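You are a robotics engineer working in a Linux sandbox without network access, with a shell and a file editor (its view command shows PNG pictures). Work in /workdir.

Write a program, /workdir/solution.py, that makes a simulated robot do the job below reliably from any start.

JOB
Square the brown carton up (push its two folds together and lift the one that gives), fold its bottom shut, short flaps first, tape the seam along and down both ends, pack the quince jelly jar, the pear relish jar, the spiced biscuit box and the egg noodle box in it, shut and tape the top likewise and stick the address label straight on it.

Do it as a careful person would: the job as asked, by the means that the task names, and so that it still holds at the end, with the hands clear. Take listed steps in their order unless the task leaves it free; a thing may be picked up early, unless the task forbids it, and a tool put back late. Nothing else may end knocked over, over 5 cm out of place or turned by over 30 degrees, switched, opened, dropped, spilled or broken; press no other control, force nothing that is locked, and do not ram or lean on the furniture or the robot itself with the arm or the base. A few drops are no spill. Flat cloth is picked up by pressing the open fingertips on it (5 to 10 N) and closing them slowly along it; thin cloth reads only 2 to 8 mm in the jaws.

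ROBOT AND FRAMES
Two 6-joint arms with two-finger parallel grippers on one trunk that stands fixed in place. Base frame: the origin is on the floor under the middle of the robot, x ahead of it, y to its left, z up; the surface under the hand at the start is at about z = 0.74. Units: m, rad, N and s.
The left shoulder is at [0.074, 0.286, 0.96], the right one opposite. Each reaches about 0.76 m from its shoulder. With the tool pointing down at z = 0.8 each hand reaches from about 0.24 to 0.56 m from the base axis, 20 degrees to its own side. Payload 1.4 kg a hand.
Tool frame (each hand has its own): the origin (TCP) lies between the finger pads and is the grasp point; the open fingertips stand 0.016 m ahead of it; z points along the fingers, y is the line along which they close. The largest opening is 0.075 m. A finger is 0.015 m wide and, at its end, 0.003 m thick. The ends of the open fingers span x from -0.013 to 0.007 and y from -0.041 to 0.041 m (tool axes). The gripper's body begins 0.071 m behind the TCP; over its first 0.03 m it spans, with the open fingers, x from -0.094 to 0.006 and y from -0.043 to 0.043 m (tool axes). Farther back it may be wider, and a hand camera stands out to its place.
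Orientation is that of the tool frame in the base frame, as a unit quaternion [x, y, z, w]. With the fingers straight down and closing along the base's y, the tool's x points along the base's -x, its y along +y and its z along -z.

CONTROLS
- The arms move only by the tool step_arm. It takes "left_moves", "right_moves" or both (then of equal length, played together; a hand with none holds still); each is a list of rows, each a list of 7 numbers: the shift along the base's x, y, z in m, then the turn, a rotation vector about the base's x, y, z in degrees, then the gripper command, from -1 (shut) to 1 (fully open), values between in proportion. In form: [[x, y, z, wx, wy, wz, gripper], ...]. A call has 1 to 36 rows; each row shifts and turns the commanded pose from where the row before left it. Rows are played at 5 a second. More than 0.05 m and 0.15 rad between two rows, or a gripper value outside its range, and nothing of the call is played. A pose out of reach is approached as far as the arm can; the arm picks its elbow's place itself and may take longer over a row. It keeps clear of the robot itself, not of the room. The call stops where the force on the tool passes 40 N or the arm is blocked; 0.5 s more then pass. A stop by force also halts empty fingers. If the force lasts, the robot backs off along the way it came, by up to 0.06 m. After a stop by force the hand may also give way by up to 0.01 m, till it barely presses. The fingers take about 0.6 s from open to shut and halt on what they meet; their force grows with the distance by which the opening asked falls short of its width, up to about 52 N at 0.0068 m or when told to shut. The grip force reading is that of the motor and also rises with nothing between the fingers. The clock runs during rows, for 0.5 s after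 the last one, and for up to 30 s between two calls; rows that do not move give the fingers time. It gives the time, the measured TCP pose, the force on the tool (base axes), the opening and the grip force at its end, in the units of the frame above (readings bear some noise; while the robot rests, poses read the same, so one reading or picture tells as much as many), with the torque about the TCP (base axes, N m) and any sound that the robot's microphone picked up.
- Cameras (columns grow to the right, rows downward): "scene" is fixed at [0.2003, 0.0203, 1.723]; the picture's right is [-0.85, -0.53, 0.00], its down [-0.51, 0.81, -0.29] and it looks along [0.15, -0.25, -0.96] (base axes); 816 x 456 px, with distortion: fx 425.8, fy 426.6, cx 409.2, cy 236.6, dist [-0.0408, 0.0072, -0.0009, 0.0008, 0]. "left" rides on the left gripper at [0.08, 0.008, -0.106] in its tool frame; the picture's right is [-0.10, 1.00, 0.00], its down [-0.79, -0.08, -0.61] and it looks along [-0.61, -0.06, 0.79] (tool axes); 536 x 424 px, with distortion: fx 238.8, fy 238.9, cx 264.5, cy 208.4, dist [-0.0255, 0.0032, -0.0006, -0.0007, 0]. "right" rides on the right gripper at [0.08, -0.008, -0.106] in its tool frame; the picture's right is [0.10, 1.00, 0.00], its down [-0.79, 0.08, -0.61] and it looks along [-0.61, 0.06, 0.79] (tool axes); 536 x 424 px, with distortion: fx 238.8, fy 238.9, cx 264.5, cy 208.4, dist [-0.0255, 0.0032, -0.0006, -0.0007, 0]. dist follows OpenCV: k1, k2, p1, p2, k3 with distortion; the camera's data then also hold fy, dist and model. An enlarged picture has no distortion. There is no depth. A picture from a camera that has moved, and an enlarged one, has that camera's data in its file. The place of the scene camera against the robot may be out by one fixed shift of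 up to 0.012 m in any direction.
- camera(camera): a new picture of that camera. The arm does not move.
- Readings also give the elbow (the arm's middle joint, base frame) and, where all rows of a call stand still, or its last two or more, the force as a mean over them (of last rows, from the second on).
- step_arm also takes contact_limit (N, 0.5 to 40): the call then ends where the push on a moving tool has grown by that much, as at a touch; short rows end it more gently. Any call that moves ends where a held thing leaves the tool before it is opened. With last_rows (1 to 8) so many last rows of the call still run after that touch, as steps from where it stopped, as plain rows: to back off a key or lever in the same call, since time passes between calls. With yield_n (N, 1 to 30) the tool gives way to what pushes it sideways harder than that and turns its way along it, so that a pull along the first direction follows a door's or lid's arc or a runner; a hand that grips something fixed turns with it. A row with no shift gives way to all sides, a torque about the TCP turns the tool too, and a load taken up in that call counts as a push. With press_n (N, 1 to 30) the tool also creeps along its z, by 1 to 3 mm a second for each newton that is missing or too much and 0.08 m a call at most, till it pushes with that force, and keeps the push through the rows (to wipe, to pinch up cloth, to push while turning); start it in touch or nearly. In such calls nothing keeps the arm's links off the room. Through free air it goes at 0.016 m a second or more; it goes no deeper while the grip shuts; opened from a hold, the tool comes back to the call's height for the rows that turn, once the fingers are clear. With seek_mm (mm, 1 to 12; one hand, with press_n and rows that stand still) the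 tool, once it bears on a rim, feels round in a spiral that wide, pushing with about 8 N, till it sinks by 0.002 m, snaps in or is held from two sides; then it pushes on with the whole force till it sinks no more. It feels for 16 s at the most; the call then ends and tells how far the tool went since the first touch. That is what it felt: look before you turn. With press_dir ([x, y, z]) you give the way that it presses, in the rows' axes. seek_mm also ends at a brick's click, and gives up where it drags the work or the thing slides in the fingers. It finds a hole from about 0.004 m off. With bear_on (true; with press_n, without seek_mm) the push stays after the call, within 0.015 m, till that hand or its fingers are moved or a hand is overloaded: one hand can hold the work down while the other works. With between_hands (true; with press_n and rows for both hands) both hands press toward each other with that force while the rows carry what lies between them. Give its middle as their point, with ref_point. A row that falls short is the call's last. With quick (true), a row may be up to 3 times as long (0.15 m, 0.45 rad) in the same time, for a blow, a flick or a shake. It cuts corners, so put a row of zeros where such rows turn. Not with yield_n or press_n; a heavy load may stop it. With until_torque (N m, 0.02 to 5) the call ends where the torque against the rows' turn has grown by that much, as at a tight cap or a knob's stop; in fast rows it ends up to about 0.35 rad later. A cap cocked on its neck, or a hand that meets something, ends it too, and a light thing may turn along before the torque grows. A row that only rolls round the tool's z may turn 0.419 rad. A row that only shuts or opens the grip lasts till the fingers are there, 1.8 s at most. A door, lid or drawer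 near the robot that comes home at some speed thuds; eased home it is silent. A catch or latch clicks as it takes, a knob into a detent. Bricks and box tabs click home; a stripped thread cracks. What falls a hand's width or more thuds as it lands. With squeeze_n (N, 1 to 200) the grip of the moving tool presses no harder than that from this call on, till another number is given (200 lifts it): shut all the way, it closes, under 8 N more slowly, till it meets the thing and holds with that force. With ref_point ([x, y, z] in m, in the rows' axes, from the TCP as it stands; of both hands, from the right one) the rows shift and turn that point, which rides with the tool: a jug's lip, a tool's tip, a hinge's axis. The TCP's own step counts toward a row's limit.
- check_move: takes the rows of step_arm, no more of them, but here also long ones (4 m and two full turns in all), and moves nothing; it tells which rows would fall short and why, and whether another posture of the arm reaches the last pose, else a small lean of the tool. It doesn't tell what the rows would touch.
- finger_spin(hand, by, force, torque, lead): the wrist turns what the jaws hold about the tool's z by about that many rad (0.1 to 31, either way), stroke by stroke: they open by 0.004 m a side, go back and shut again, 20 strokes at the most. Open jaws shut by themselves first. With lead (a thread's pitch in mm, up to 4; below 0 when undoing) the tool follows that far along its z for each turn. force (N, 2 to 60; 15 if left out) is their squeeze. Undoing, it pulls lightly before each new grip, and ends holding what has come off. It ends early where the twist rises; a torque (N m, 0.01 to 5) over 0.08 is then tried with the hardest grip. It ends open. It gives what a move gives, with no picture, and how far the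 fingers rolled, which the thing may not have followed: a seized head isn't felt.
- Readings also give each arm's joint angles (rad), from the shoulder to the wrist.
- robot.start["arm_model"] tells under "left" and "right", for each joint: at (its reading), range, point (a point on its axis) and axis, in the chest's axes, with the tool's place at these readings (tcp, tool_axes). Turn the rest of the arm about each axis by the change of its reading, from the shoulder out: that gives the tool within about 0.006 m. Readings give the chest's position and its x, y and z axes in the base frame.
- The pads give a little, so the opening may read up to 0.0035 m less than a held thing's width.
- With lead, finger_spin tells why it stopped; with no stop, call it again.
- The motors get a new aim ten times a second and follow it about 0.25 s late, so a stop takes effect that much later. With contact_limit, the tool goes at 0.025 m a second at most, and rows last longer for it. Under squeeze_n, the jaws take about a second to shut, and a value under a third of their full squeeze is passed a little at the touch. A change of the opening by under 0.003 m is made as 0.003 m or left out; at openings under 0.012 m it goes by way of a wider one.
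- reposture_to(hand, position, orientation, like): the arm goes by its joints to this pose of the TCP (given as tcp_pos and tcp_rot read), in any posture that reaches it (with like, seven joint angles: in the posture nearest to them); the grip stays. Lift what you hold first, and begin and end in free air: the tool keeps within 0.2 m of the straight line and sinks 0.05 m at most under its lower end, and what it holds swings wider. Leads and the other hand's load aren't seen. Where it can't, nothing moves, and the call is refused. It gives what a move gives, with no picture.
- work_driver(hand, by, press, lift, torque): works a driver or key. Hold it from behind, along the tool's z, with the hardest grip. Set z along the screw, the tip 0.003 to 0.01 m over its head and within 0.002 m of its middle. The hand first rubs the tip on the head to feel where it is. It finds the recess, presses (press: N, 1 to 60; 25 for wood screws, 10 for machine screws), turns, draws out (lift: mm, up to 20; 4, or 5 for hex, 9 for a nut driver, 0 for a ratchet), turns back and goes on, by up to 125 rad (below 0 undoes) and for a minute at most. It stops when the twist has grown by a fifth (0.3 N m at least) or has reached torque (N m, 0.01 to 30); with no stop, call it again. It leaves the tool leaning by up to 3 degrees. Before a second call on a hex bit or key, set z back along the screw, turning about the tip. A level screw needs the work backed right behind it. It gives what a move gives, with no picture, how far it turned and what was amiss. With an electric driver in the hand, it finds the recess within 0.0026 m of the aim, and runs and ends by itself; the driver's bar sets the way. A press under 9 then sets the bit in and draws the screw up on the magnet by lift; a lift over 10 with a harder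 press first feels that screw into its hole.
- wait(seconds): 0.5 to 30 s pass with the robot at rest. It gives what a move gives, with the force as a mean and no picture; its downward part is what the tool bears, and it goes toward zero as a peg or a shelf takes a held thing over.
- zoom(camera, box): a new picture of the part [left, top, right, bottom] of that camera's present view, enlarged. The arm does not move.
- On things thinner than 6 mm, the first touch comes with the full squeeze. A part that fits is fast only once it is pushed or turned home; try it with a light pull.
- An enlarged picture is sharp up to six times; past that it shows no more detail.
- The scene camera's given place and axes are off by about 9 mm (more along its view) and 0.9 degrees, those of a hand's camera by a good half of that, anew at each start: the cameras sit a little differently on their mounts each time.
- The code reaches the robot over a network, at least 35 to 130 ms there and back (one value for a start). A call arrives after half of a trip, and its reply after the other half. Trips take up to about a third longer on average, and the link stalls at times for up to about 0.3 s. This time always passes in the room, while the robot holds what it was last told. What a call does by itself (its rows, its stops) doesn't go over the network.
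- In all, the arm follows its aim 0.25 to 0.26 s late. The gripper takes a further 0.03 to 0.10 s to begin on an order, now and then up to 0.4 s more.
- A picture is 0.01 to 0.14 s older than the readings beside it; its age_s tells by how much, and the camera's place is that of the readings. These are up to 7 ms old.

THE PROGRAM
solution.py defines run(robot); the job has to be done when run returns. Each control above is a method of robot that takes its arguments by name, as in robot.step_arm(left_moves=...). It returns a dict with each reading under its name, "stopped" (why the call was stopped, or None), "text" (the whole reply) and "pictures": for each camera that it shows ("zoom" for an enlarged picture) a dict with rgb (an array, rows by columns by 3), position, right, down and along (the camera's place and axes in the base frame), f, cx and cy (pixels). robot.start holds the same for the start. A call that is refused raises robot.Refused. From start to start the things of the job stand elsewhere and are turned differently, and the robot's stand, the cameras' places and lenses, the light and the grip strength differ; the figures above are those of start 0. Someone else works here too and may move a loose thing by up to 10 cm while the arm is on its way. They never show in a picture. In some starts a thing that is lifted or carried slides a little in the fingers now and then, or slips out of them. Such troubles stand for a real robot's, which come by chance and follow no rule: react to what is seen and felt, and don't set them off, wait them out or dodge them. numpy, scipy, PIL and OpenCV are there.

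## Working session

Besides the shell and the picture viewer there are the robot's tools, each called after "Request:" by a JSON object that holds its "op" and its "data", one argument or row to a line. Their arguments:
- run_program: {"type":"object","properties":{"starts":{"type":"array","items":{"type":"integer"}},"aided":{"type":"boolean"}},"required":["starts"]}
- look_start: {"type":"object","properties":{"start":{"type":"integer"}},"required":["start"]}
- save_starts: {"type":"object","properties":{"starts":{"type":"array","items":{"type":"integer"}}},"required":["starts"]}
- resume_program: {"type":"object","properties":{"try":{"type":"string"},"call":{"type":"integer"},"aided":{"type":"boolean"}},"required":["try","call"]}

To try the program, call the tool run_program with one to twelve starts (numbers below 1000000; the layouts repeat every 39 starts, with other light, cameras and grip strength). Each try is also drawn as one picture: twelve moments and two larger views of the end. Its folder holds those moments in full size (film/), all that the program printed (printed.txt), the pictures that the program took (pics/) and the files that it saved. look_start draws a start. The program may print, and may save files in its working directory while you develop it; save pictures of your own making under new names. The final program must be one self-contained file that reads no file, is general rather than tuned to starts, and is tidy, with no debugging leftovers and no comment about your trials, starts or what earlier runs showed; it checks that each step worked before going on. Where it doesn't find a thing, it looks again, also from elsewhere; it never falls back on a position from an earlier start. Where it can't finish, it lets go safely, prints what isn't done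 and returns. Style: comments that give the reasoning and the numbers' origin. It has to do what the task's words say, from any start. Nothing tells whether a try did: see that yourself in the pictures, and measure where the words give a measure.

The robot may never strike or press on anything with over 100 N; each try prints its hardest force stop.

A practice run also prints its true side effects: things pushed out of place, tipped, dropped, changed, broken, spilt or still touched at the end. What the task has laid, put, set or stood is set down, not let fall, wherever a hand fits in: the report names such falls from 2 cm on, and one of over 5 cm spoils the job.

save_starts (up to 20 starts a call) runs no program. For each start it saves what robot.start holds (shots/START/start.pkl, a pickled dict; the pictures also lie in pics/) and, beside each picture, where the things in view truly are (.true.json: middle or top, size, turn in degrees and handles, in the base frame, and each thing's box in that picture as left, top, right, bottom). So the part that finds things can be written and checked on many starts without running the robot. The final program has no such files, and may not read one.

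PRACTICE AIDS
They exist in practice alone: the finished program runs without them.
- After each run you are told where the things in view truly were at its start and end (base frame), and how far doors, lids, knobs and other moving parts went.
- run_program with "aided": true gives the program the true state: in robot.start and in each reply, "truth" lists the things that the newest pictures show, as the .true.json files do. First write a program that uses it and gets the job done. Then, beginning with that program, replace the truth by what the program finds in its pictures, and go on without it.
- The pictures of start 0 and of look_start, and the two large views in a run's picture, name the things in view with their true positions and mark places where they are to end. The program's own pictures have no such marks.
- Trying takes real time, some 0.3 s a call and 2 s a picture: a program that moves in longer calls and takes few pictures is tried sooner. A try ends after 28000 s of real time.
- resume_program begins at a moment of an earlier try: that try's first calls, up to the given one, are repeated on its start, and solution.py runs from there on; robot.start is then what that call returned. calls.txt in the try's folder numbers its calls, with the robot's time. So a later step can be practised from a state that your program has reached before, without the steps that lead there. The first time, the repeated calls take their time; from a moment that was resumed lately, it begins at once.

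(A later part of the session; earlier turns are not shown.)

```bash
cd /workdir; cat src/i_flaps.py src/k_pack.py
```

```text
# ---------------------------------------------------------------- handling the carton by its flaps

TIPPED = 43
SPRUNG = 40  # where a long flap rests that was folded flat and let go
BACK = Pose(-0.045 * Z)  # a hand's way in to a pinch and out of it


def work_place(shop):
    """The frame on the table where the carton stands: between the boards, in both hands' reach."""
    board, x = shop.board.pose, max(0.42, shop.front(-0.18) + 0.095)
    y = board.p[1] + (x - board.p[0]) * board.R[1, 1] / board.R[0, 1]
    return level(x, np.clip(-0.18, y - 0.33, y - 0.26), -90, TABLE)


def pinches(alongs, slants, depth=0.014):
    """Poses of a hand in a flap's frame: so far along the free edge, the fingers slanting by so much toward +x."""
    return [Pose((along, 0, FLAP - depth), axes(vec(sin(slant), 0, -cos(slant)), y=sign * Y))
            for along in alongs for slant in slants for sign in (1, -1)]


def tipped(carton, angle):
    """A lying carton with its near end raised by an angle, about the far edge that it rests on."""
    edge = carton.pose @ vec(0, 0, -DEEP - (0.002 if carton.floored else FLAP))
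    return carton.but(pose=carton.pose.turned(rot(carton.pose.R[:, 0], -angle), vec(*edge[:2], TABLE)))


def take_flap(shop, arm, side, grips, later, tip=0, mate=True):
    """Pinch a flap with the best of the grips; later(carton) lists the states that the hand will follow.

    With tip, the hand comes from so much above, and its lower finger tips the carton up to suit."""
    rig = shop.rig

    def closing(grip, share):
        start, end = (tipped(shop.carton, angle).flap(side) for angle in (share * tip, tip))
        edge = vec(grip.p[0], 0, FLAP)
        return Pose(start @ edge + end.R @ (grip.p - edge + (1 - share) * 0.0004 * tip * Y), end.R @ grip.R)

    for _ in range(4):
        now, width = shop.carton.without(side), 0.036 + 0.0005 * tip
        states = [(state.flap(side), state.without(side)) for state in later(tipped(shop.carton, tip))]
        grip = shop.choose(arm, [(grip, [(closing(grip, 0), width, *now), (closing(grip, 0) @ BACK, width, *now)]
                                  + [(frame @ grip, 0, *shapes) for frame, shapes in states]) for grip in grips], mate=mate)
        shop.go(arm, closing(grip, 0) @ BACK, grip=width)
        if shop.carton_moved(**{side: 5}):
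            continue
        rig.move(arm, closing(grip, 0), step=0.012)
        rig.settle(arm)
        rig.move(arm, *(closing(grip, share) for share in steps(0, 1, 2 / (8 + tip))), grip=0.008)
        rig.move(arm, arm.target, grip=0, rows=4, squeeze_n=25)
        shop.note("pinch")
        if 0.001 < arm.width < 0.006:
            shop.carton = tipped(shop.carton, tip)
            return grip
        let_go(shop, arm)
        shop.see_carton(arm, shift=0.02, **{side: 10})
    raise Trouble(f"the {arm.name} hand does not get hold of the carton's {side} flap")


def let_go(shop, arm):
    shop.rig.move(arm, arm.target, grip=0.025, rows=3)
    shop.rig.move(arm, arm.target @ BACK, step=0.015)


def swing(shop, arm, side, grip, angle, press=3):
    """Turn a pinched flap about its crease, pressing down so that the light carton stays put."""
    angles = steps(shop.carton.folds[side], angle, 7)
    shop.rig.move(arm, *(shop.carton.flap(side, each) @ grip for each in angles), force=-press * Z)
    shop.carton = shop.carton.but(**{side: angle})


def leaning(carton, angle):
    """A standing carton leaning toward the robot by an angle, about the near edge that it rests on."""
    edge = carton.flap("near").p
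    return carton.but(pose=carton.pose.turned(rot(carton.pose.R[:, 0], angle), vec(*edge[:2], TABLE)))


def stand_up(shop, place):
    """Lift the lying carton by its upper flap, and stand it on a place with that flap up."""
    rig, right = shop.rig, shop.right

    def carried(carton, count=3):
        """The wrist cannot point straight down so far out. So it lands the carton leaning, and bends the flap to right it."""
        end = carton.but(pose=place).resting()
        states = [(carton.but(pose=carton.pose.toward(leaning(end, 16).pose, share)), share) for share in steps(0, 1, 1 / count)]
        return ([state.but(pose=state.pose + (TABLE - state.lowest + 0.025 * sin(180 * share) ** 0.5) * Z) for state, share in states]
                + [leaning(end, angle).but(far=12 - 0.75 * angle) for angle in steps(16, 0, 40 / count)])

    middle = -WIDE * sin(shop.carton.skew)  # over its centre of mass, or it would swing in the jaws
    grip = take_flap(shop, right, "far", pinches([middle], range(-40, 41, 10)), carried, TIPPED)
    states = carried(shop.carton, 16)
    rig.move(right, *(state.flap("far") @ grip for state in states))
    rig.move(right, right.target, force=-1.5 * Z, rows=2)
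    shop.carton = states[-1].but(far=0)
    shop.note("stood")
    rig.move(right, right.target + 0.01 * shop.carton.pose.R[:, 1], grip=0.055, rows=8)
    rig.move(right, right.target @ BACK, step=0.012)
    shop.see_carton(shop.left, shift=0.012, skew=4, far=5)


def take_short(shop, side, skews=()):
    """The right hand pinches a short flap toward its near end."""
    sign = 1 if side == "right" else -1
    grips = pinches([0.04 * sign, 0.03 * sign, 0.02 * sign], range(0, -41 * sign, -10 * sign), 0.012)
    placed_at = shop.carton.but(pose=work_place(shop)).resting() if skews else shop.carton
    return take_flap(shop, shop.right, side, grips, lambda carton: [placed_at.but(skew=skew) for skew in skews]
                     + [placed_at.but(skew=0, **{side: angle}) for angle in (28, 56)])


def draw_to_work(shop, skews):
    """Draw the standing carton onto the work place by its right flap; returns the grip, which is kept."""
    right, grip = shop.right, take_short(shop, "right", skews)
    for _ in range(3):
        start, end = shop.carton, shop.carton.but(pose=work_place(shop)).resting()
        lag = start.flap("right").inv() @ right.target
        shop.rig.move(right, *(start.but(pose=start.pose.toward(end.pose, share)).flap("right") @ lag for share in steps(0, 1, 0.15)), step=0.012)
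        shop.carton = end
        off = end.pose.inv() @ shop.see_carton(skew=0.01 if end.floored else 3, right=3).pose
        if norm(off.p) < 0.012 and abs(heading(off.R[:, 0])) < 4:
            break
    return grip


def square_up(shop):
    """Skew the standing carton the other way, till it springs back to square and no farther."""
    rig, left, right = shop.rig, shop.left, shop.right
    skews = (20, 0, -25, -46)
    short = draw_to_work(shop, (*skews, -58))

    def shear(skew):
        states = [shop.carton.but(skew=each) for each in steps(shop.carton.skew, skew, 6)]
        rig.play({left: [left.solve(state.flap("near") @ long) for state in states],
                  right: [right.solve(state.flap("right") @ short) for state in states]})
        rig.settle(left, right, within=0.003)
        shop.carton = states[-1]

    # The creases yield beyond some 40 degrees, take their set within seconds, and end at 45.
    for seconds in (8, 12, 16, 20):
        long = take_flap(shop, left, "near", pinches((0.06, 0.04, 0.02), range(-70, -39, 5), 0.012),
                         lambda carton: [carton.but(skew=skew) for skew in skews], mate=False)
        back = shop.carton.skew < 0
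        shear(45 if back else -45)
        rig.move(right, right.target.turned(rot(Z, 0 if back else 12), right.target.p), rows=3)
        shop.note("over")
        rig.robot.wait(seconds=1 if back else seconds)
        shear(0)
        rig.move(left, left.target, grip=0.04, rows=4)
        rig.move(left, left.target + 0.04 * Z, step=0.015)
        shop.park(left)
        if abs(shop.see_carton(left, skew=5).skew) < 3:
            break
    if abs(shop.carton.skew) > 6:
        raise Trouble("the carton does not stay square")
    shop.grip = short
    return short


def start_fold(shop, side, grip=None):
    """Bend a short flap in between the long ones. Pushed from upright, it would catch on their edges."""
    grip = grip or take_short(shop, side)
    swing(shop, shop.right, side, grip, 56, 4)
    shop.note("prefold")
    swing(shop, shop.right, side, grip, 26, 2)
    let_go(shop, shop.right)
    shop.see_carton(skew=2, **{side: 10})


def side_pinches(side):
    """The left hand's pinches at the left end of a long flap, from where it can fold it."""
    sign = 1 if side == "far" else -1
    return pinches([-0.082 * sign, -0.075 * sign], [slant * sign for slant in (40, 50, 60, 70, 80)], 0.018)


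def on_flap(carton, side, angle, R, at, along, out=0.055, gap=0.0):
    """The pose with axes R whose point at lies on a flap's outer face, so far along and out from its crease."""
    return at_point(carton.flap(side, angle) @ vec(along, SHEET / 2 + gap, out), R, at)


def press_shorts(shop):
    """Push both short flaps flat, one against the other, and leave them under the right hand's two fingers."""
    rig, left, right = shop.rig, shop.left, shop.right

    def by_right(key, angle, gap=0.0):
        # It stands on the far half, and leaves the near long flap room to pass.
        R = shop.carton.pose.R @ axes(vec(0, sin(key[0]), -cos(key[0])), x=-Y)
        return on_flap(shop.carton, "right", angle, R, outer, -key[1], 0.057, gap)

    def by_left(key, angle, gap=0.0):
        R = lean(heading(shop.carton.pose.R[:, 0]) + key[0], *key[1:3])
        return on_flap(shop.carton, "left", angle, R, foremost(R, -shop.carton.flap("left", angle).R[:, 1]), key[3], 0.045, gap)

    def stations(by, key, width):
        longs = [shop.carton.leaf(side) for side in ("near", "far")]
        return [(by(key, angle, gap), width, *longs) for angle, gap in ((25, 0.015), (55, 0), (92, 0))]

    outer = vec(-0.001, -0.038, TIP[2])
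    while True:
        right_key = shop.choose(right, [(key, stations(by_right, key, WIDEST)) for key in ((24, 0.02),)], mate=False)
        keys = [(azimuth, tilt, roll, along) for azimuth in (-10, 0, 10, 20) for tilt in (40, 50, 60, 70)
                for roll in (-30, 0, 30) for along in (-0.03, -0.015, 0)]
        left_key = shop.choose(left, [(key, stations(by_left, key, 0)) for key in keys],
                               mate=arm_balls(right, right.solve(by_right(right_key, 90)), WIDEST)[0])
        shop.go(right, by_right(right_key, shop.carton.folds["right"], 0.015), grip=WIDEST)
        shop.go(left, by_left(left_key, shop.carton.folds["left"], 0.015), grip=0)
        if not shop.carton_moved(left=5, right=5):
            break
    shares = steps(0, 1, 0.06)
    paths, forces = {}, {}
    for arm, side, by, key, at, late in ((left, "left", by_left, left_key, TIP, 92), (right, "right", by_right, right_key, outer, 72)):
        angles = np.r_[[20] * 3, np.interp(shares, (0, 0.45, 0.8, 1), (20, 58, late, 92))]
        paths[arm] = [arm.solve(by(key, angle)) for angle in angles]
        forces[arm] = [(at, -np.interp(angle, (25, 55), (0, 2.3)) * shop.carton.flap(side, angle).R[:, 1]) for angle in angles]
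    rig.play(paths, forces)
    shop.note("shorts")
    along = shop.carton.pose.R[:, 0]
    rig.play({right: [right.goal], left: left.line(left.target + 0.02 * Z - 0.01 * along, rows=3)}, {right: (TIP, -4.2 * Z)})
    rig.move(left, left.target + 0.03 * Z - 0.06 * along)
    rig.settle(right)
    shop.carton = shop.carton.but(left=90, right=90)
    shop.see_carton(skew=2, left=10, right=10)


def fold_long(shop, side):
    """Fold a long flap nearly flat by its left end, which the left hand then still holds."""
    grip = take_flap(shop, shop.left, side, side_pinches(side), lambda carton: [carton.but(**{side: angle}) for angle in (40, 75)])
    swing(shop, shop.left, side, grip, 75)
    shop.note("folded")
    return grip


def press_longs(shop):
    """Fold both long flaps over the short ones, and leave them under the left hand's two fingers."""
    rig, left, right = shop.rig, shop.left, shop.right
    fold_long(shop, "near")
    # The right hand changes from the short flaps to the near one, which now holds them down.
    rig.move(right, right.target + 0.05 * Z, step=0.02)
    R = right.target.R
    rig.move(right, on_flap(shop.carton, "near", 73, R, foremost(R, -Z), -0.05, 0.045) + 0.03 * Z, grip=0)
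    rig.move(right, right.target - 0.03 * Z, force=-2 * Z, step=0.01)
    rig.move(left, left.target, grip=0.012, rows=3)
    rig.move(left, left.target @ BACK, step=0.012)
    rig.move(right, on_flap(shop.carton, "near", 90, R, foremost(R, -Z), -0.05, 0.045), force=-8 * Z, rows=4)
    shop.carton = shop.carton.but(near=90)
    shop.see_carton(near=5)
    swing(shop, left, "far", fold_long(shop, "far"), 45, 1)
    let_go(shop, left)
    shop.see_carton(far=10)
    hold_longs(shop)
    rig.move(right, right.target @ Pose(-0.08 * Z), step=0.02)
    for _ in range(3):
        if longs_shut(shop):
            return
        rig.move(left, left.target + 0.07 * Z, grip=0.04, step=0.012)
        shop.carton = shop.carton.but(near=SPRUNG, far=SPRUNG)
        shop.see_carton(right, near=8, far=8)
        hold_longs(shop)
    raise Trouble("the long flaps do not stay under the left hand")


def longs_shut(shop):
    shut = shop.carton.but(left=90, right=90, near=90, far=90)
    return shop.tell_apart([shut, shut.but(near=SPRUNG), shut.but(far=SPRUNG), shut.but(near=SPRUNG, far=SPRUNG)]) == 0


def hold_longs(shop):
    """Come down on the long flaps with a finger on each, and follow them till they are flat."""
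    rig, left, carton = shop.rig, shop.left, shop.carton

    def hand(R, share):
        near, far = (carton.flap(side, share * 90 + (1 - share) * carton.folds[side]) @ vec(0, SHEET / 2, 0.048) for side in ("near", "far"))
        point = vec(*(near + far)[:2] / 2, max(near[2], far[2])) - 0.045 * carton.pose.R[:, 0]
        return at_point(point, R, vec(0.006, 0, TIP[2])), min(WIDEST, norm((far - near)[:2]) - 0.004)

    R = shop.choose(left, [(R, [(*hand(R, 1), *carton.walls), (hand(R, 0)[0] + 0.035 * Z, WIDEST)])
                           for R in (lean(heading(carton.pose.R[:, 0]), tilt) for tilt in (45, 55, 65, 72))])
    shop.go(left, hand(R, 0)[0] + 0.035 * Z, grip=hand(R, 0)[1] + 0.004 * (carton.folds["near"] > 80))
    rig.settle(left)
    rig.move(left, hand(R, 0)[0], step=0.01)
    rig.move(left, *(hand(R, share)[0] for share in steps(0, 1, 0.12)), grip=hand(R, 1)[1], force=-8 * Z)
    shop.carton = carton.but(near=90, far=90)
    shop.note("held")


# ---------------------------------------------------------------- packing
# The hand fits between the flaps only with its jaws closing along the carton's length, near the
# middle, and with the fingers' straight edges toward a long wall. So the goods go in two rows of
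# two, each against a long wall, and the carton stands endwise to the right arm, whose wrist can
# then face either wall.

class Slot:
    """How a good is packed: its size along the carton and across it, its height, its place
    (x and the side of y) and how far toward the wall from its middle it is held."""

    def __init__(self, size, x, side, yaws, squeeze, toward=0.0):
        self.width, self.squeeze = size[0], squeeze
        # The fingertips reach 16 to 20 mm down it; any deeper and the hand's camera would meet the flaps.
        self.grips = [Pose(rot(Z, yaw) @ vec(-toward, 0, max(size[2] - 0.004, 0.056)), lean(yaw, 0)) for yaw in yaws]
        self.frame = Pose((x, side * (WIDE - size[1] / 2 - 0.001), 0.006 - DEEP), rot(Z, -90 * side))
        self.tool = self.frame @ Pose((-toward, 0, self.grips[0].p[2]), lean(0, 0))


# Light boxes are spoilt by a hard grip.
SLOTS = [Slot((0.048, 0.075, 0.056), -0.037, 1, (0, 180), 10, 0.01), Slot((0.06, 0.044, 0.066), -0.033, -1, (90, 270), 10),
         *(Slot((0.05, 0.055, 0.068), 0.037, side, range(0, 360, 20), 20) for side in (1, -1))]


def pack_place(shop):
    work = work_place(shop).p
    place = vec(max(0.39, shop.front(work[1]) + 0.095), max(work[1] - 0.06, min(work[1], -0.25)), TABLE)
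    return level(*place[:2], bearing(shop.right, place) + 180, TABLE)


def free_spot(shop, good):
    """A place on the table or the parts board, clear of all else, that both hands reach well."""
    spots = np.array([[x, y, BOARD + 0.03, 0.0] for x in np.arange(0.26, 0.5, 0.01) for y in np.arange(-0.2, 0.14, 0.01)])
    on_board = shop.board.shapes[0].beyond(shop.board.pose.inv() @ spots[:, :3])[:, :2].max(1)
    margins = [0.43 - np.linalg.norm(spots[:, :2] - (0.06, -0.3), axis=1), 0.56 - np.linalg.norm(spots[:, :2] - (0.06, 0.3), axis=1),
               np.abs(on_board) - 0.03, spots[:, 0] - shop.front(0) - 0.04]
    margins += [shape.gaps(spots) - 0.06 for shape in shop.all(good, shop.board, shop.gun_board)]
    best = np.min(margins, 0).argmax()
    return vec(*spots[best, :2], BOARD if on_board[best] < 0 else TABLE)


def reach_stations(pose, width):
    return [(pose, min(WIDEST, width + 0.026)), (pose @ Pose(-0.055 * Z), WIDEST), (pose + 0.06 * Z, width)]


def relay(shop, good, slot):
    """Bring a good nearer with a leaning hand, as the right one has to point straight down to pack it."""
    spot, size, plans = free_spot(shop, good), 2 * good.parts[0].half, []
    height = max(shape.corners()[:, 2].max() for shape in good.parts)
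    for arm in shop.rig.arms:
        options = []
        for yaw in range(0, 360, 90 if good.period else 15):
            width = size[0] if yaw % 180 else size[1]
            for tilt in (0, 15, 30, 40, 50, -15, -30) if width < 0.065 else ():
                for askew in (0, -8, 8) if good.period else (0,):
                    grip = Pose((0, 0, height - 0.014), lean(yaw, tilt) @ rot(X, askew))
                    for turned in range(-60, 61, 30):
                        place = level(*spot[:2], good.place[2] + turned, spot[2])
                        options.append(((arm, grip, width, place), reach_stations(good.pose @ grip, width) + reach_stations(place @ grip, width), askew))
        for exact in (True, False):
            score, key = shop.rank(arm, [option[:2] for option in options if exact == (option[2] == 0)], shop.all(good), False)
            plans.append((min(score, 1) - 0.7 * (not exact) - 0.01 * len(plans), key))
    score, key = max(plans, key=lambda plan: plan[0])
    SCORES.append(('relay', score)); log('relay', good.name, round(score, 2), spot, key and (key[0].name, key[1].R[:, 2].round(2)))
    if key is None:
        raise Trouble(f"{good.name} is out of reach")
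    arm, grip, width, place = key
    shop.park(shop.right if arm is shop.left else shop.left)
    if pick_up(shop, arm, good, grip, width, slot.squeeze, 0.06):
        set_down(shop, arm, place)
    shop.park(shop.left)


def put_in(shop, slot, grip):
    """Lower the held good into the carton clear of the flaps, take it to its wall, and set it down there."""
    rig, right, good = shop.rig, shop.right, shop.right.load

    def hand(height, off_wall=0.0, tilt=0.0):
        rim = shop.carton.pose
        pose = rim @ slot.tool @ grip.inv() @ right.hold.inv() + height * Z + off_wall * (rim.R @ slot.frame.R[:, 0])
        return pose.turned(rot(rim.R[:, 1], tilt), pose.p - 0.03 * Z)

    # High up, the wrist cannot point straight down.
    tilt = shop.choose(right, [(tilt, [(hand(0.18, 0.02, tilt), 0)]) for tilt in (0, 8, 16)])
    shop.go(right, hand(0.18, 0.02, tilt))
    shop.see_held(right)
    shop.see_carton(near=2, far=2)
    rig.move(right, hand(0.18, 0.02, tilt), hand(0.09, 0.015), step=0.015)
    rig.settle(right)
    rig.move(right, hand(0.075), hand(0.01), hand(0), step=0.008)
    rig.settle(right)
    shop.note("in")
    right.carry(None)
    rig.move(right, right.target - 0.002 * Z, rows=3)
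    right.grip = right.width
    rig.move(right, right.target, grip=right.width + 0.009, rows=5)
    shop.note("left")
    rig.move(right, right.target + 0.07 * Z, right.target + 0.135 * Z, step=0.015)


def pack(shop, good, slot):
    right = shop.right
    shop.find(good, shop.left)
    for _ in range(6):
        score, grip = shop.rank(right, [(grip, reach_stations(good.pose @ grip, slot.width)) for grip in slot.grips], shop.all(good), False)
        log('direct', good.name, round(score, 2))
        if score < 0.4:
            relay(shop, good, slot)
        elif pick_up(shop, right, good, grip, slot.width, slot.squeeze, 0.06):
            put_in(shop, slot, grip)
            return
    raise Trouble(f"{good.name} is not packed")
```

```bash
cd /workdir; cat src/j_tape.py src/z_dev.py
```

```text
# ---------------------------------------------------------------- picking up and setting down

def pick_up(shop, arm, thing, grip, width, squeeze, lift):
    """Take a thing that is so wide by a grip (the tool's pose in its frame); False if it has to be tried anew."""
    rig, opening = shop.rig, min(WIDEST, width + 0.026)
    shop.go(arm, thing.pose @ grip @ Pose(-0.055 * Z), grip=opening)
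    if not shop.find(thing, arm) or norm(arm.pose.p - (thing.pose @ grip).p) > 0.07:
        return False
    rig.move(arm, thing.pose @ grip @ Pose(-0.03 * Z), step=0.015)
    rig.settle(arm)
    rig.move(arm, thing.pose @ grip, step=0.01)
    rig.settle(arm)
    # Shut at full speed, a finger that meets the thing first would strike it.
    rig.move(arm, arm.target, grip=width - 0.004, rows=7, squeeze_n=squeeze)
    rig.move(arm, arm.target, grip=0, rows=3)
    shop.note("grip", thing.pose.p)
    if abs(arm.width - width) < 0.006:
        # The jaws centre it and turn it square to them; the hand's other errors stay.
        arm.carry(thing, grip.inv() + (arm.pose.inv() @ (thing.pose @ grip.p)) * (1, 0, 1))
        stood, thing.pose = thing.pose, None
        rig.move(arm, arm.target, rows=2)
        rig.move(arm, arm.target + lift * Z, step=0.012)
        if abs(arm.width - width) < 0.006:
            return True
        arm.carry(None)
        thing.pose = stood
    rig.move(arm, arm.target, grip=opening, rows=5)
    rig.move(arm, arm.target @ Pose(-0.055 * Z), step=0.015)
    shop.find(thing, arm)
    return False


def set_down(shop, arm, pose, above=0.05):
    """Lower the held thing onto its place, let that take the weight, and let go."""
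    rig, thing, tool = shop.rig, arm.load, pose @ arm.hold.inv()
    shop.go(arm, tool + above * Z)
    rig.settle(arm)
    rig.move(arm, tool + 0.01 * Z, step=0.015)
    rig.move(arm, tool, step=0.004)
    arm.carry(None)
    rig.play({arm: [arm.goal] * 3})
    thing.pose, arm.grip = pose, arm.width - 0.004
    shop.note("down", thing.pose.p)
    rig.move(arm, tool, grip=min(WIDEST, arm.width + 0.024), rows=7)
    rig.move(arm, tool @ Pose(-0.055 * Z), step=0.015)


# ---------------------------------------------------------------- the tape gun
# Only with the tool's x toward the roller can the wrist lean the gun as far as the work needs.
# The wrist does not roll far enough to take it so as it lies, so it is turned on its board first.

HANDLE = 0.024
WORKING = Pose((-0.057, -0.0175, 0.027), axes(-Z, x=X))
TURNING = [Pose((-0.08, -0.0175, 0.027), rot(Y, -tilt) @ axes(-Z, x=-X)) for tilt in (0, 15, 30)]


def grasp_stations(pose, grip):
    return [(pose @ grip, 0.05), (pose @ grip @ Pose(-0.055 * Z), 0.05), (pose @ grip + 0.03 * Z, 0.05)]


def shift_gun(shop, places, then=()):
    """Lay the gun on the best of the places, where the grips then will be within reach."""
    right, gun = shop.right, shop.gun
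    grip, place = shop.choose(right, [((grip, place), grasp_stations(gun.pose, grip) + [station for each in (grip, *then)
                                                                                      for station in grasp_stations(place, each)])
                                      for grip in TURNING for place in places], shop.all(gun, shop.gun_board))
    if not pick_up(shop, right, gun, grip, HANDLE, 200, 0.025):
        return False
    set_down(shop, right, place, 0.025)
    return True


def take_gun(shop):
    right, gun, board = shop.right, shop.gun, shop.gun_board.pose
    shop.find(gun)
    shop.gun_home = shop.gun_home or gun.pose
    for _ in range(6):
        if min(right.room(inverse(1, pose)) for pose, _ in grasp_stations(gun.pose, WORKING)) < 0.05:
            shift_gun(shop, [level(*(board @ (along * Y))[:2], yaw, BOARD) @ Pose(-vec(*HUB, 0))
                             for yaw in range(20, 76, 5) for along in (-0.06, -0.03, 0, 0.03, 0.06)], [WORKING])
        elif pick_up(shop, right, gun, WORKING, HANDLE, 200, 0.07):
            shop.gun_rest = right.target @ right.hold - 0.07 * Z
            return
    raise Trouble("the right hand does not get hold of the tape gun")


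def return_gun(shop):
    if not any(shift_gun(shop, [shop.gun_home]) for _ in range(4)):
        raise Trouble("the tape gun is not back in its place")


# ---------------------------------------------------------------- taping
# A station of the roller is its x and z in the rim's frame, how far the gun leans from level
# toward the right, and the force along x and z. Tape sticks where the roller presses with 3 N
# or more; it rips as it comes off the roll, and snaps on the blade as the gun is lifted away.

ON_TOP, ON_END = SHEET / 2 + 0.01, LONG + SHEET + 0.01
TOP_LEAN, END_LEAN = 60, 125


def gun_hand(shop, x, z, tilt):
    return shop.carton.pose @ Pose((x, 0, z), rot(Y, tilt) @ rot(X, 90)) @ Pose(-ROLLER) @ shop.right.hold.inv()


def roll(shop, *stations):
    """Take the roller from the first station through the others; True if tape came off."""
    right, rows = shop.right, []
    for start, end in zip(np.array(stations), np.array(stations[1:])):
        count = max(2, (np.abs(end - start) / (0.008, 0.008, 5, 2, 2)).max())
        rows += [start + share * (end - start) for share in steps(0, 1, 1 / count)]
    shop.rig.play({right: [right.solve(gun_hand(shop, *row[:3])) for row in rows]},
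                  {right: [(right.hold @ ROLLER, shop.carton.pose.R @ vec(row[3], 0, row[4])) for row in rows]})
    log('ROLL', np.round(stations[-1], 3), (shop.carton.pose.inv() @ (right.pose @ right.hold @ ROLLER)).round(3), (right.felt(right.hold @ ROLLER) @ shop.carton.pose.R).round(1))
    return "rip" in shop.rig.heard


def bring_gun(shop, x, z, tilt):
    """Hold the roller at a station, and look again at both the gun and the carton."""
    shop.go(shop.right, gun_hand(shop, x, z, tilt))
    shop.see_held(shop.right)
    shop.see_carton()
    shop.rig.move(shop.right, gun_hand(shop, x, z, tilt), rows=2)
    shop.rig.settle(shop.right)


def cut(shop, x, tilt):
    roll(shop, (x, ON_TOP, tilt, 0, -7), (x, ON_TOP, tilt, 0, 0), (x, ON_TOP + 0.02, tilt, 0, 0))
    shop.rig.move(shop.right, gun_hand(shop, x, 0.08, tilt), gun_hand(shop, x + 0.12, 0.11, tilt))


def tape_seam(shop):
    """Roll tape along the seam; the left hand makes way once the roller holds the flaps down."""
    rig, left = shop.rig, shop.left
    start, end = LONG - 0.006, 0.006 - LONG
    bring_gun(shop, start, ON_TOP + 0.02, TOP_LEAN)
    roll(shop, (start, ON_TOP + 0.02, TOP_LEAN, 0, 0), (start, ON_TOP, TOP_LEAN, 0, 0), (start, ON_TOP, TOP_LEAN, 0, -8),
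         (0.04, ON_TOP, TOP_LEAN, 0, -8))
    rig.move(left, left.target, force=-2 * Z, rows=3)
    rig.move(left, left.target + 0.015 * Z, left.target + 0.03 * Z - 0.12 * shop.carton.pose.R[:, 0], rows=3)
    shop.park(left)
    roll(shop, (0.04, ON_TOP, TOP_LEAN, 0, -8), (end, ON_TOP, TOP_LEAN - 15, 0, -7))
    cut(shop, end, TOP_LEAN - 15)
    shop.note("seam")
    if not longs_shut(shop):
        raise Trouble("the tape does not hold the flaps")


def brace(shop):
    """Straddle the upper left edge: one finger holds the carton down, the other backs its end wall."""
    rig, left, rim = shop.rig, shop.left, shop.carton.pose
    options = []
    for tilt in (35, 45, 55, 62):
        for sign in (1, -1):
            for askew in (0, 10, 20):
                R = rot(Z, askew) @ axes(X * sin(tilt) - Z * cos(tilt), x=sign * Y)
                pose = rim @ at_point(vec(0.02 * cos(tilt) - LONG - SHEET, 0, SHEET / 2 - 0.02 * sin(tilt)), R, TIP)
                options.append((pose, [(pose, 0.04, *shop.carton.shapes), (pose @ BACK, 0.04)]))
    pose = shop.choose(left, options)
    shop.go(left, pose @ BACK, grip=0.04)
    if shop.carton_moved():
        return brace(shop)
    rig.move(left, pose + 0.008 * Z - 0.008 * rim.R[:, 0], step=0.012)
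    rig.settle(left)
    rig.move(left, pose - 0.003 * rim.R[:, 0], force=-2 * Z, rows=4)
    rig.move(left, pose, force=-7 * Z + 1.5 * rim.R[:, 0], rows=4)


def tape_end(shop):
    """Roll tape up the right end wall, and on over the seam's tape."""
    rig, left = shop.rig, shop.left
    low, high, start = -0.048, -0.008, LONG - 0.006
    shop.go(shop.right, gun_hand(shop, ON_END + 0.04, 0.03, END_LEAN))
    brace(shop)
    bring_gun(shop, ON_END + 0.015, low, END_LEAN)
    roll(shop, (ON_END + 0.015, low, END_LEAN, 0, 0), (ON_END, low, END_LEAN, -2, 0))
    rig.play({left: [left.goal]}, {left: (TIP, -7 * Z + 3.5 * shop.carton.pose.R[:, 0])})
    roll(shop, (ON_END, low, END_LEAN, -2, 0), (ON_END, low, END_LEAN, -5.5, 0))
    for a, b in zip(np.linspace(low, high, 5), np.linspace(low, high, 5)[1:]):
        roll(shop, (ON_END, a, END_LEAN, -5.5, 0), (ON_END, b, END_LEAN, -5.5, 0))
    shop.note("wall")
    roll(shop, (ON_END, high, END_LEAN, -5.5, 0), (ON_END, high, END_LEAN, -2, 0))
    rig.play({left: [left.goal]}, {left: (TIP, -7 * Z)})
    roll(shop, (ON_END, high, END_LEAN, -2, 0), (ON_END + 0.008, high, END_LEAN, 0, 0), (ON_END + 0.006, ON_TOP + 0.012, END_LEAN - 15, 0, 0),
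         (start, ON_TOP + 0.014, TOP_LEAN, 0, 0))
    shop.see_carton()
    roll(shop, (start, ON_TOP + 0.014, TOP_LEAN, 0, 0), (start, ON_TOP, TOP_LEAN, 0, 0), (start, ON_TOP, TOP_LEAN, 0, -7),
         (0.05, ON_TOP, TOP_LEAN, 0, -7))
    cut(shop, 0.05, TOP_LEAN)
    rig.move(left, left.target, rows=3)
    rig.move(left, left.target @ BACK, step=0.012)
    shop.note("end")


# ---------------------------------------------------------------- turning the carton with both hands

def quarter_turn(shop):
    """Turn the standing carton clockwise about its middle, with a fingertip of each hand on opposite walls."""
    rig = shop.rig

    def hand(arm, key, share, gap=0.0):
        frame, R = start.toward(end, share) @ Pose(R=rot(Z, -90 * quarters)), rot(Z, -90 * share * key[1]) @ key[0]
        point = frame @ vec(arm.side * (deep + SHEET + gap), arm.side * (0.018 - wide), -0.016)
        return at_point(point, R, foremost(R, -arm.side * frame.R[:, 0]))

    for _ in range(4):
        start, keys = shop.carton.pose, {}
        quarters = round(heading(start.R[:, 0]) / 90)
        deep, wide = (WIDE, LONG) if quarters % 2 else (LONG, WIDE)
        end = level(*work_place(shop).p[:2], 90 * quarters - 90, start.p[2])
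        states = [(share, gap, shop.carton.but(pose=start.toward(end, share)).shapes)
                  for share, gap in ((0, 0), (1, 0), (0.33, 0), (0.67, 0), (0, 0.015))]
        for arm, tilts in ((shop.left, (30, 45, 60)), (shop.right, (2, 8, 15, 25))):
            options = [(lean(arm.side * azimuth, tilt, roll), follows) for azimuth in range(0, 121, 30) for tilt in tilts
                       for roll in range(-180, 180, 30) for follows in (0, 0.5, 1)]
            keys[arm] = shop.choose(arm, [(key, [(hand(arm, key, share, gap), 0, *shapes) for share, gap, shapes in states])
                                          for key in options], mate=False)
        for arm in rig.arms:
            shop.go(arm, hand(arm, keys[arm], 0, 0.015), grip=0)
        if not shop.carton_moved():
            break
    rig.settle(*rig.arms)
    rig.play({arm: arm.line(hand(arm, keys[arm], 0), rows=4) + [arm.solve(hand(arm, keys[arm], share)) for share in steps(0, 1, 0.05)]
              for arm in rig.arms})
    rig.settle(*rig.arms, within=0.002)
    rig.play({arm: arm.line(hand(arm, keys[arm], 1, 0.015), hand(arm, keys[arm], 1, 0.02) + 0.05 * Z, step=0.015) for arm in rig.arms})
    shop.carton = shop.carton.but(pose=end)
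    shop.see_carton(shift=0.012)


def half_turn(shop):
    quarter_turn(shop)
    quarter_turn(shop)
    shop.carton = shop.carton.but(pose=shop.carton.pose @ Pose(R=rot(Z, 180)))


def lay_over(shop):
    """Clamp the standing carton between the fingertips, and lay it on its far wall with the open end toward the robot.

    It is held near the wall that has to come up, so that its own weight helps it over."""
    rig, carton = shop.rig, shop.carton
    pivot, place = vec(0, -0.045, -0.05), work_place(shop)
    lying = carton.but(pose=place @ Pose(0.075 * Y, rot(X, -90)))
    lying = lying.but(pose=lying.pose + (TABLE - lying.lowest) * Z)

    def state(share):
        R = carton.pose.toward(lying.pose, share).R
        moving = carton.but(pose=at_point((1 - share) * (carton.pose @ pivot) + share * (lying.pose @ pivot), R, pivot))
        return moving.but(pose=moving.pose + (TABLE - moving.lowest + 0.012 * sin(180 * share) ** 0.5) * Z)

    def hand(arm, key, share, gap=0.0):
        frame = frames[share]
        R = frame.R @ rot(X, max(0, 90 * share - key[1])) @ key[0]
        return at_point(frame @ (pivot + arm.side * (LONG + SHEET + gap) * X), R, foremost(R, -arm.side * frame.R[:, 0]))

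    shares = np.linspace(0, 1, 21)
    frames, keys = {share: state(share).pose for share in shares}, {}
    for arm in rig.arms:
        options = [(rot(X, raised) @ axes(-arm.side * X * cos(slant) - Z * sin(slant), x=-Y) @ rot(Z, roll), follows)
                   for slant in (35, 45, 55) for raised in range(15, 91, 15) for roll in (-90, 0, 90) for follows in (70,)]
        states = [(share, gap, state(share).shapes) for share, gap in ((0, 0.02), (1, 0.02), *((share, 0) for share in shares[::5]))]
        keys[arm] = shop.choose(arm, [(key, [(hand(arm, key, share, gap), 0, *shapes) for share, gap, shapes in states]) for key in options], mate=False)
    for arm in rig.arms:
        shop.go(arm, hand(arm, keys[arm], 0, 0.02), grip=0)
    if shop.carton_moved():
        return lay_over(shop)
    rig.settle(*rig.arms)

    def both(shares, gap, squeeze, press=0):
        rig.play({arm: arm.line(*(hand(arm, keys[arm], share, gap) for share in shares)) for arm in rig.arms},
                 {arm: (TIP, -arm.side * squeeze * place.R[:, 0] - press * Z) for arm in rig.arms})

    for gap in (0.005, 0):
        both([0] * 3, gap, 0)
    both([0] * 4, 0, 5)
    shop.note("clamped")
    both(shares[1:11], 0, 5)
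    shop.note("half")
    both(shares[11:], 0, 5)
    both([1] * 3, 0, 5, 1.5)
    shop.note("laid")
    both([1] * 3, 0, 0)
    both([1] * 3, 0.02, 0)
    rig.play({arm: arm.line(arm.target + 0.05 * Z) for arm in rig.arms})
    shop.carton = Carton(lying.pose @ Pose(-DEEP * Z, rot(X, 180)), -carton.skew, floored=True)
    shop.park(shop.left)
    shop.see_carton(shop.right, shift=0.012)


# ================================================================ dev harness
import glob, json, os, pickle, sys, types, traceback, time
np.set_printoptions(precision=4, suppress=True, linewidth=190)
DRY = False
_out = None


def log(*a):
    global _out
    if DRY: return print(*a)
    _out = _out or open('log.txt', 'w', buffering=1)
    print(f'[{PX.n} {PX.t:.0f}s]', *a, file=_out)


class Proxy:
    def __init__(s, robot):
        s.r, s.start, s.n, s.T, s.t, s.Refused = robot, robot.start, 0, {}, robot.start['time_s'], robot.Refused
        s.note(robot.start)

    def note(s, rep):
        s.now = {x['name'].replace('brown carton ', ''): x for x in rep.get('truth') or []}
        s.T.update(s.now); s.t = rep.get('time_s', s.t); s.last = rep

    def __getattr__(s, name):
        def call(**kw):
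            rep = getattr(s.r, name)(**kw); s.n += 1; s.note(rep)
            t = rep['text']
            if rep.get('stopped'): log('   STOP', rep['stopped'][:150], where())
            if 'out of reach' in t and name == 'step_arm':
                i = t.index('out of reach'); log('   SHORT', t[max(0, i - 12):i + 170].replace('\n', ' '), where())
            if rep.get('heard'): log('   SOUND', str(rep['heard'])[:70], where())
            return rep
        return call


def where(n=2):
    skip = ('call', 'play', 'move', 'where', '_choose', 'choose', '_see', 'note', '_note', 'settle', '_find')
    return '<' + ' '.join(f'{f.name}:{f.lineno}' for f in [f for f in traceback.extract_stack() if f.name not in skip][::-1][:n]) + '>'


def _register():
    m = sys.modules.setdefault('sol', types.ModuleType('sol'))
    for k, v in list(globals().items()):
        if isinstance(v, type) and v.__module__ in (__name__, 'builtins', 'sol') and k not in dir(__builtins__):
            v.__module__ = 'sol'; setattr(m, k, v)


def ck(name, shop):
    if DRY: return
    _register(); rig = shop.rig; r = rig.robot; rig.robot = shop.fit = None
    for v in rig.lenses.values(): v.rgb = None
    pickle.dump((shop, name, r.n, r.T), open(f'ck_{r.n:04d}_{r.t:.1f}_{name}.pkl', 'wb')); rig.robot = r
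    log(f'== ck {name}')


def truth_text():
    s = ''; x = PX.now.get('brown carton')
    if x: s += f" C={x['centre']} yaw={x['yaw']:.0f} tilt={x['tilt']}"
    for n, x in sorted(PX.now.items()):
        if 'now' in x: s += f" {''.join(w[0] for w in n.split())}={x['now']:.0f}"
    return s


def keep(view, tag):
    if not DRY: cv2.imwrite(f'k{PX.n:04d}_{tag}.jpg', view.rgb[..., ::-1], [cv2.IMWRITE_JPEG_QUALITY, 88])
    return view


def keep_fit(fit, shapes, tag):
    tiles = []
    for o in getattr(fit, 'outlines', [])[-4:]:
        v = o.view; s = 400 / max(v.size); img = cv2.resize(v.rgb, None, fx=s, fy=s, interpolation=cv2.INTER_AREA)
        for p, r in zip((v.project(o.place(shapes)[o.kept]) + .5) * s - .5, o.rim):
            if abs(p).max() < 900: cv2.circle(img, (int(p[0] * 16), int(p[1] * 16)), 16, (255, 0, 0) if r else (0, 80, 255), -1, cv2.LINE_AA, 4)
        t = np.zeros((400, 400, 3), np.uint8); t[:img.shape[0], :img.shape[1]] = img; tiles.append(t)
    if tiles: cv2.imwrite(f'k{PX.n:04d}_{tag}.jpg', np.hstack(tiles)[..., ::-1], [cv2.IMWRITE_JPEG_QUALITY, 88])


def _note(self, tag, point=None):
    s = ''
    for a in self.rig.arms:
        s += f' {a.name[0]}: F={a.felt().round(1)} err={(1000 * (a.pose.p - a.target.p)).round()} w={a.width:.4f}'
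    if not DRY:
        lens = self.rig.preview(); p = self.carton.pose @ (-0.03 * Z) if point is None else point; u = lens.project(p); h = 0.2 * lens.f / norm(p - lens.pose.p)
        box = np.r_[np.maximum(u - h, 0), np.minimum(u + h, lens.size)]
        if (box[2:] - box[:2]).min() > 20: keep(self.rig.look(None, box), tag.replace(' ', '_'))
    log('NOTE', tag, s, truth_text())
Shop.note = _note
_see0, _choose0, _find0 = Shop.see_carton, Shop.choose, Shop.find


def _see(self, *a, **k):
    if DRY: return self.carton
    before = self.carton
    try: return _see0(self, *a, **k)
    finally:
        c, f = self.carton, self.fit
        keep_fit(f, before.varied(*f.values).shapes, 'fit')
        log(f'SEE q={f.quality:.2f} n={len(getattr(f,"outlines",[]))} d={(1000 * f.values[:2]).round()} p={c.pose.p.round(3)} yaw={heading(c.pose.R[:, 0]):.1f} skew={c.skew:.1f} folds={[round(v) for v in c.folds.values()]} |', truth_text(), where(1))


def why(self, arm, stations, boxes=None, mate=True):
    names = {id(CHEST): 'chest', id(TABLE_TOP): 'table'}; out = []
    others = self.mate(arm) if mate is True else None if mate is False else mate
    for k, (pose, width, *touched) in enumerate(stations):
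        q = inverse(arm.side, pose); r = arm.room(q)
        if q is None: out.append((-9, f's{k}:far')); continue
        j = np.minimum(q - RANGE[:, 0], RANGE[:, 1] - q).argmin(); out.append((r / 0.15, f's{k}:J{j + 1} {r:.2f}'))
        for b in [CHEST, *(self.room() if boxes is None else boxes)]:
            g = b.gaps(arm_balls(arm, q, width)[0]).min(); out.append((g / 0.012, f's{k}:{names.get(id(b), b.paint)} {g:.3f}'))
        for i, b in enumerate([TABLE_TOP, *touched]):
            g = clearance(arm, q, [], None, width, [b]); out.append((g / 0.012, f's{k}:touch{i - 1} {g:.3f}'))
        if others is not None: g = clearance(arm, q, [], others, width); out.append((g / 0.012, f's{k}:mate {g:.3f}'))
    out.sort(); return out[0][0], ', '.join(t for _, t in out[:3])


def _choose(self, arm, options, *a, **k):
    t = time.time(); options = list(options)
    try: key = _choose0(self, arm, options, *a, **k)
    except Trouble:
        rooms = [min(arm.room(inverse(arm.side, s[0])) for s in st) for _, st in options]
        for w in sorted(why(self, arm, options[i][1], *a, **k) for i in np.argsort(rooms)[-12:])[-3:]: log('  WHY', w[1], where(1))
        raise
    st = [s for kk, s in options if kk is key][0]; R = st[0][0].R
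    log(f'choose {arm.name[0]} {self.score:.2f} #{[kk is key for kk, s in options].index(True)}/{len(options)} az={heading(R[:, 2]):.0f} tilt={math.degrees(math.acos(-R[2, 2])):.0f} x={R[:, 0].round(1)} {time.time() - t:.1f}s', why(self, arm, st, *a, **k)[1] if self.score < 0.9 else '', where(1))
    SCORES.append((where(2), self.score)); return key


def _find(self, thing, *a):
    if DRY: return True
    before = thing.place; r = _find0(self, thing, *a)
    log(f'FIND {thing.name} q={self.fit.quality:.2f}', thing.place.round(3), 'moved', ((thing.place - before) * (1000, 1000, 1)).round(), where(1)); return r
Shop.see_carton, Shop.choose, Shop.find = _see, _choose, _find
_held0 = Shop.see_held


def _held(self, arm):
    if DRY: return True
    hold, thing = arm.hold, arm.load; r = _held0(self, arm); f = self.fit
    keep_fit(f, moved(arm.pose @ Pose((f.values[0], 0, f.values[1]), rot(Y, f.values[2])) @ hold, thing.parts), 'held')
    log(f'HELD q={f.quality:.2f} n={len(getattr(f,"outlines",[]))} slid={(f.values * (1000, 1000, 1)).round(1)} +-{(f.doubt * (1000, 1000, 1)).round(1)} w={arm.width:.4f} F={arm.felt().round(1)}', where(1)); return r
Shop.see_held = _held
SCORES = []


def run_stages(robot, stages, until=None):
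    global PX
    PX = Proxy(robot); _register(); names = [n for n, _ in stages]; first = 0
    if robot.start['time_s'] > 0:
        path = sorted(glob.glob(f"/workdir/runs/*/ck_*_{robot.start['time_s']:.1f}_*.pkl"))
        for p in path[::-1]:
            shop, name, n, T = pickle.load(open(p, 'rb'))
            if norm(shop.right.read_pose.p - robot.start['right_tcp_pos']) < 0.002: break
        else: raise RuntimeError('no ck')
        fresh = Shop.__new__(Shop); fresh.__init__(PX)
        for new, old in [(fresh, shop), (fresh.rig, shop.rig), *zip(fresh.things, shop.things), *zip(fresh.rig.arms, shop.rig.arms)]:
            for k, v in new.__dict__.items():
                if k not in old.__dict__ or k in ('parts', 'weight', 'middle'): setattr(old, k, v)
        shop.rig.robot = PX; PX.n = n; first = names.index(name) + 1; print('resumed', p)
    else:
        shop = Shop(PX)
    for name, stage in stages[first:]:
        try: stage(shop)
        except Exception as e:
            if DRY: raise
            log(traceback.format_exc()); print('FAILED in', name, repr(e), f'call {PX.n} t={PX.t:.0f}'); shop.carton and shop.note('failed'); return
        ck(name, shop)
        if name == until: break
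    print(f'done to {name} call {PX.n} t={PX.t:.0f}')
```

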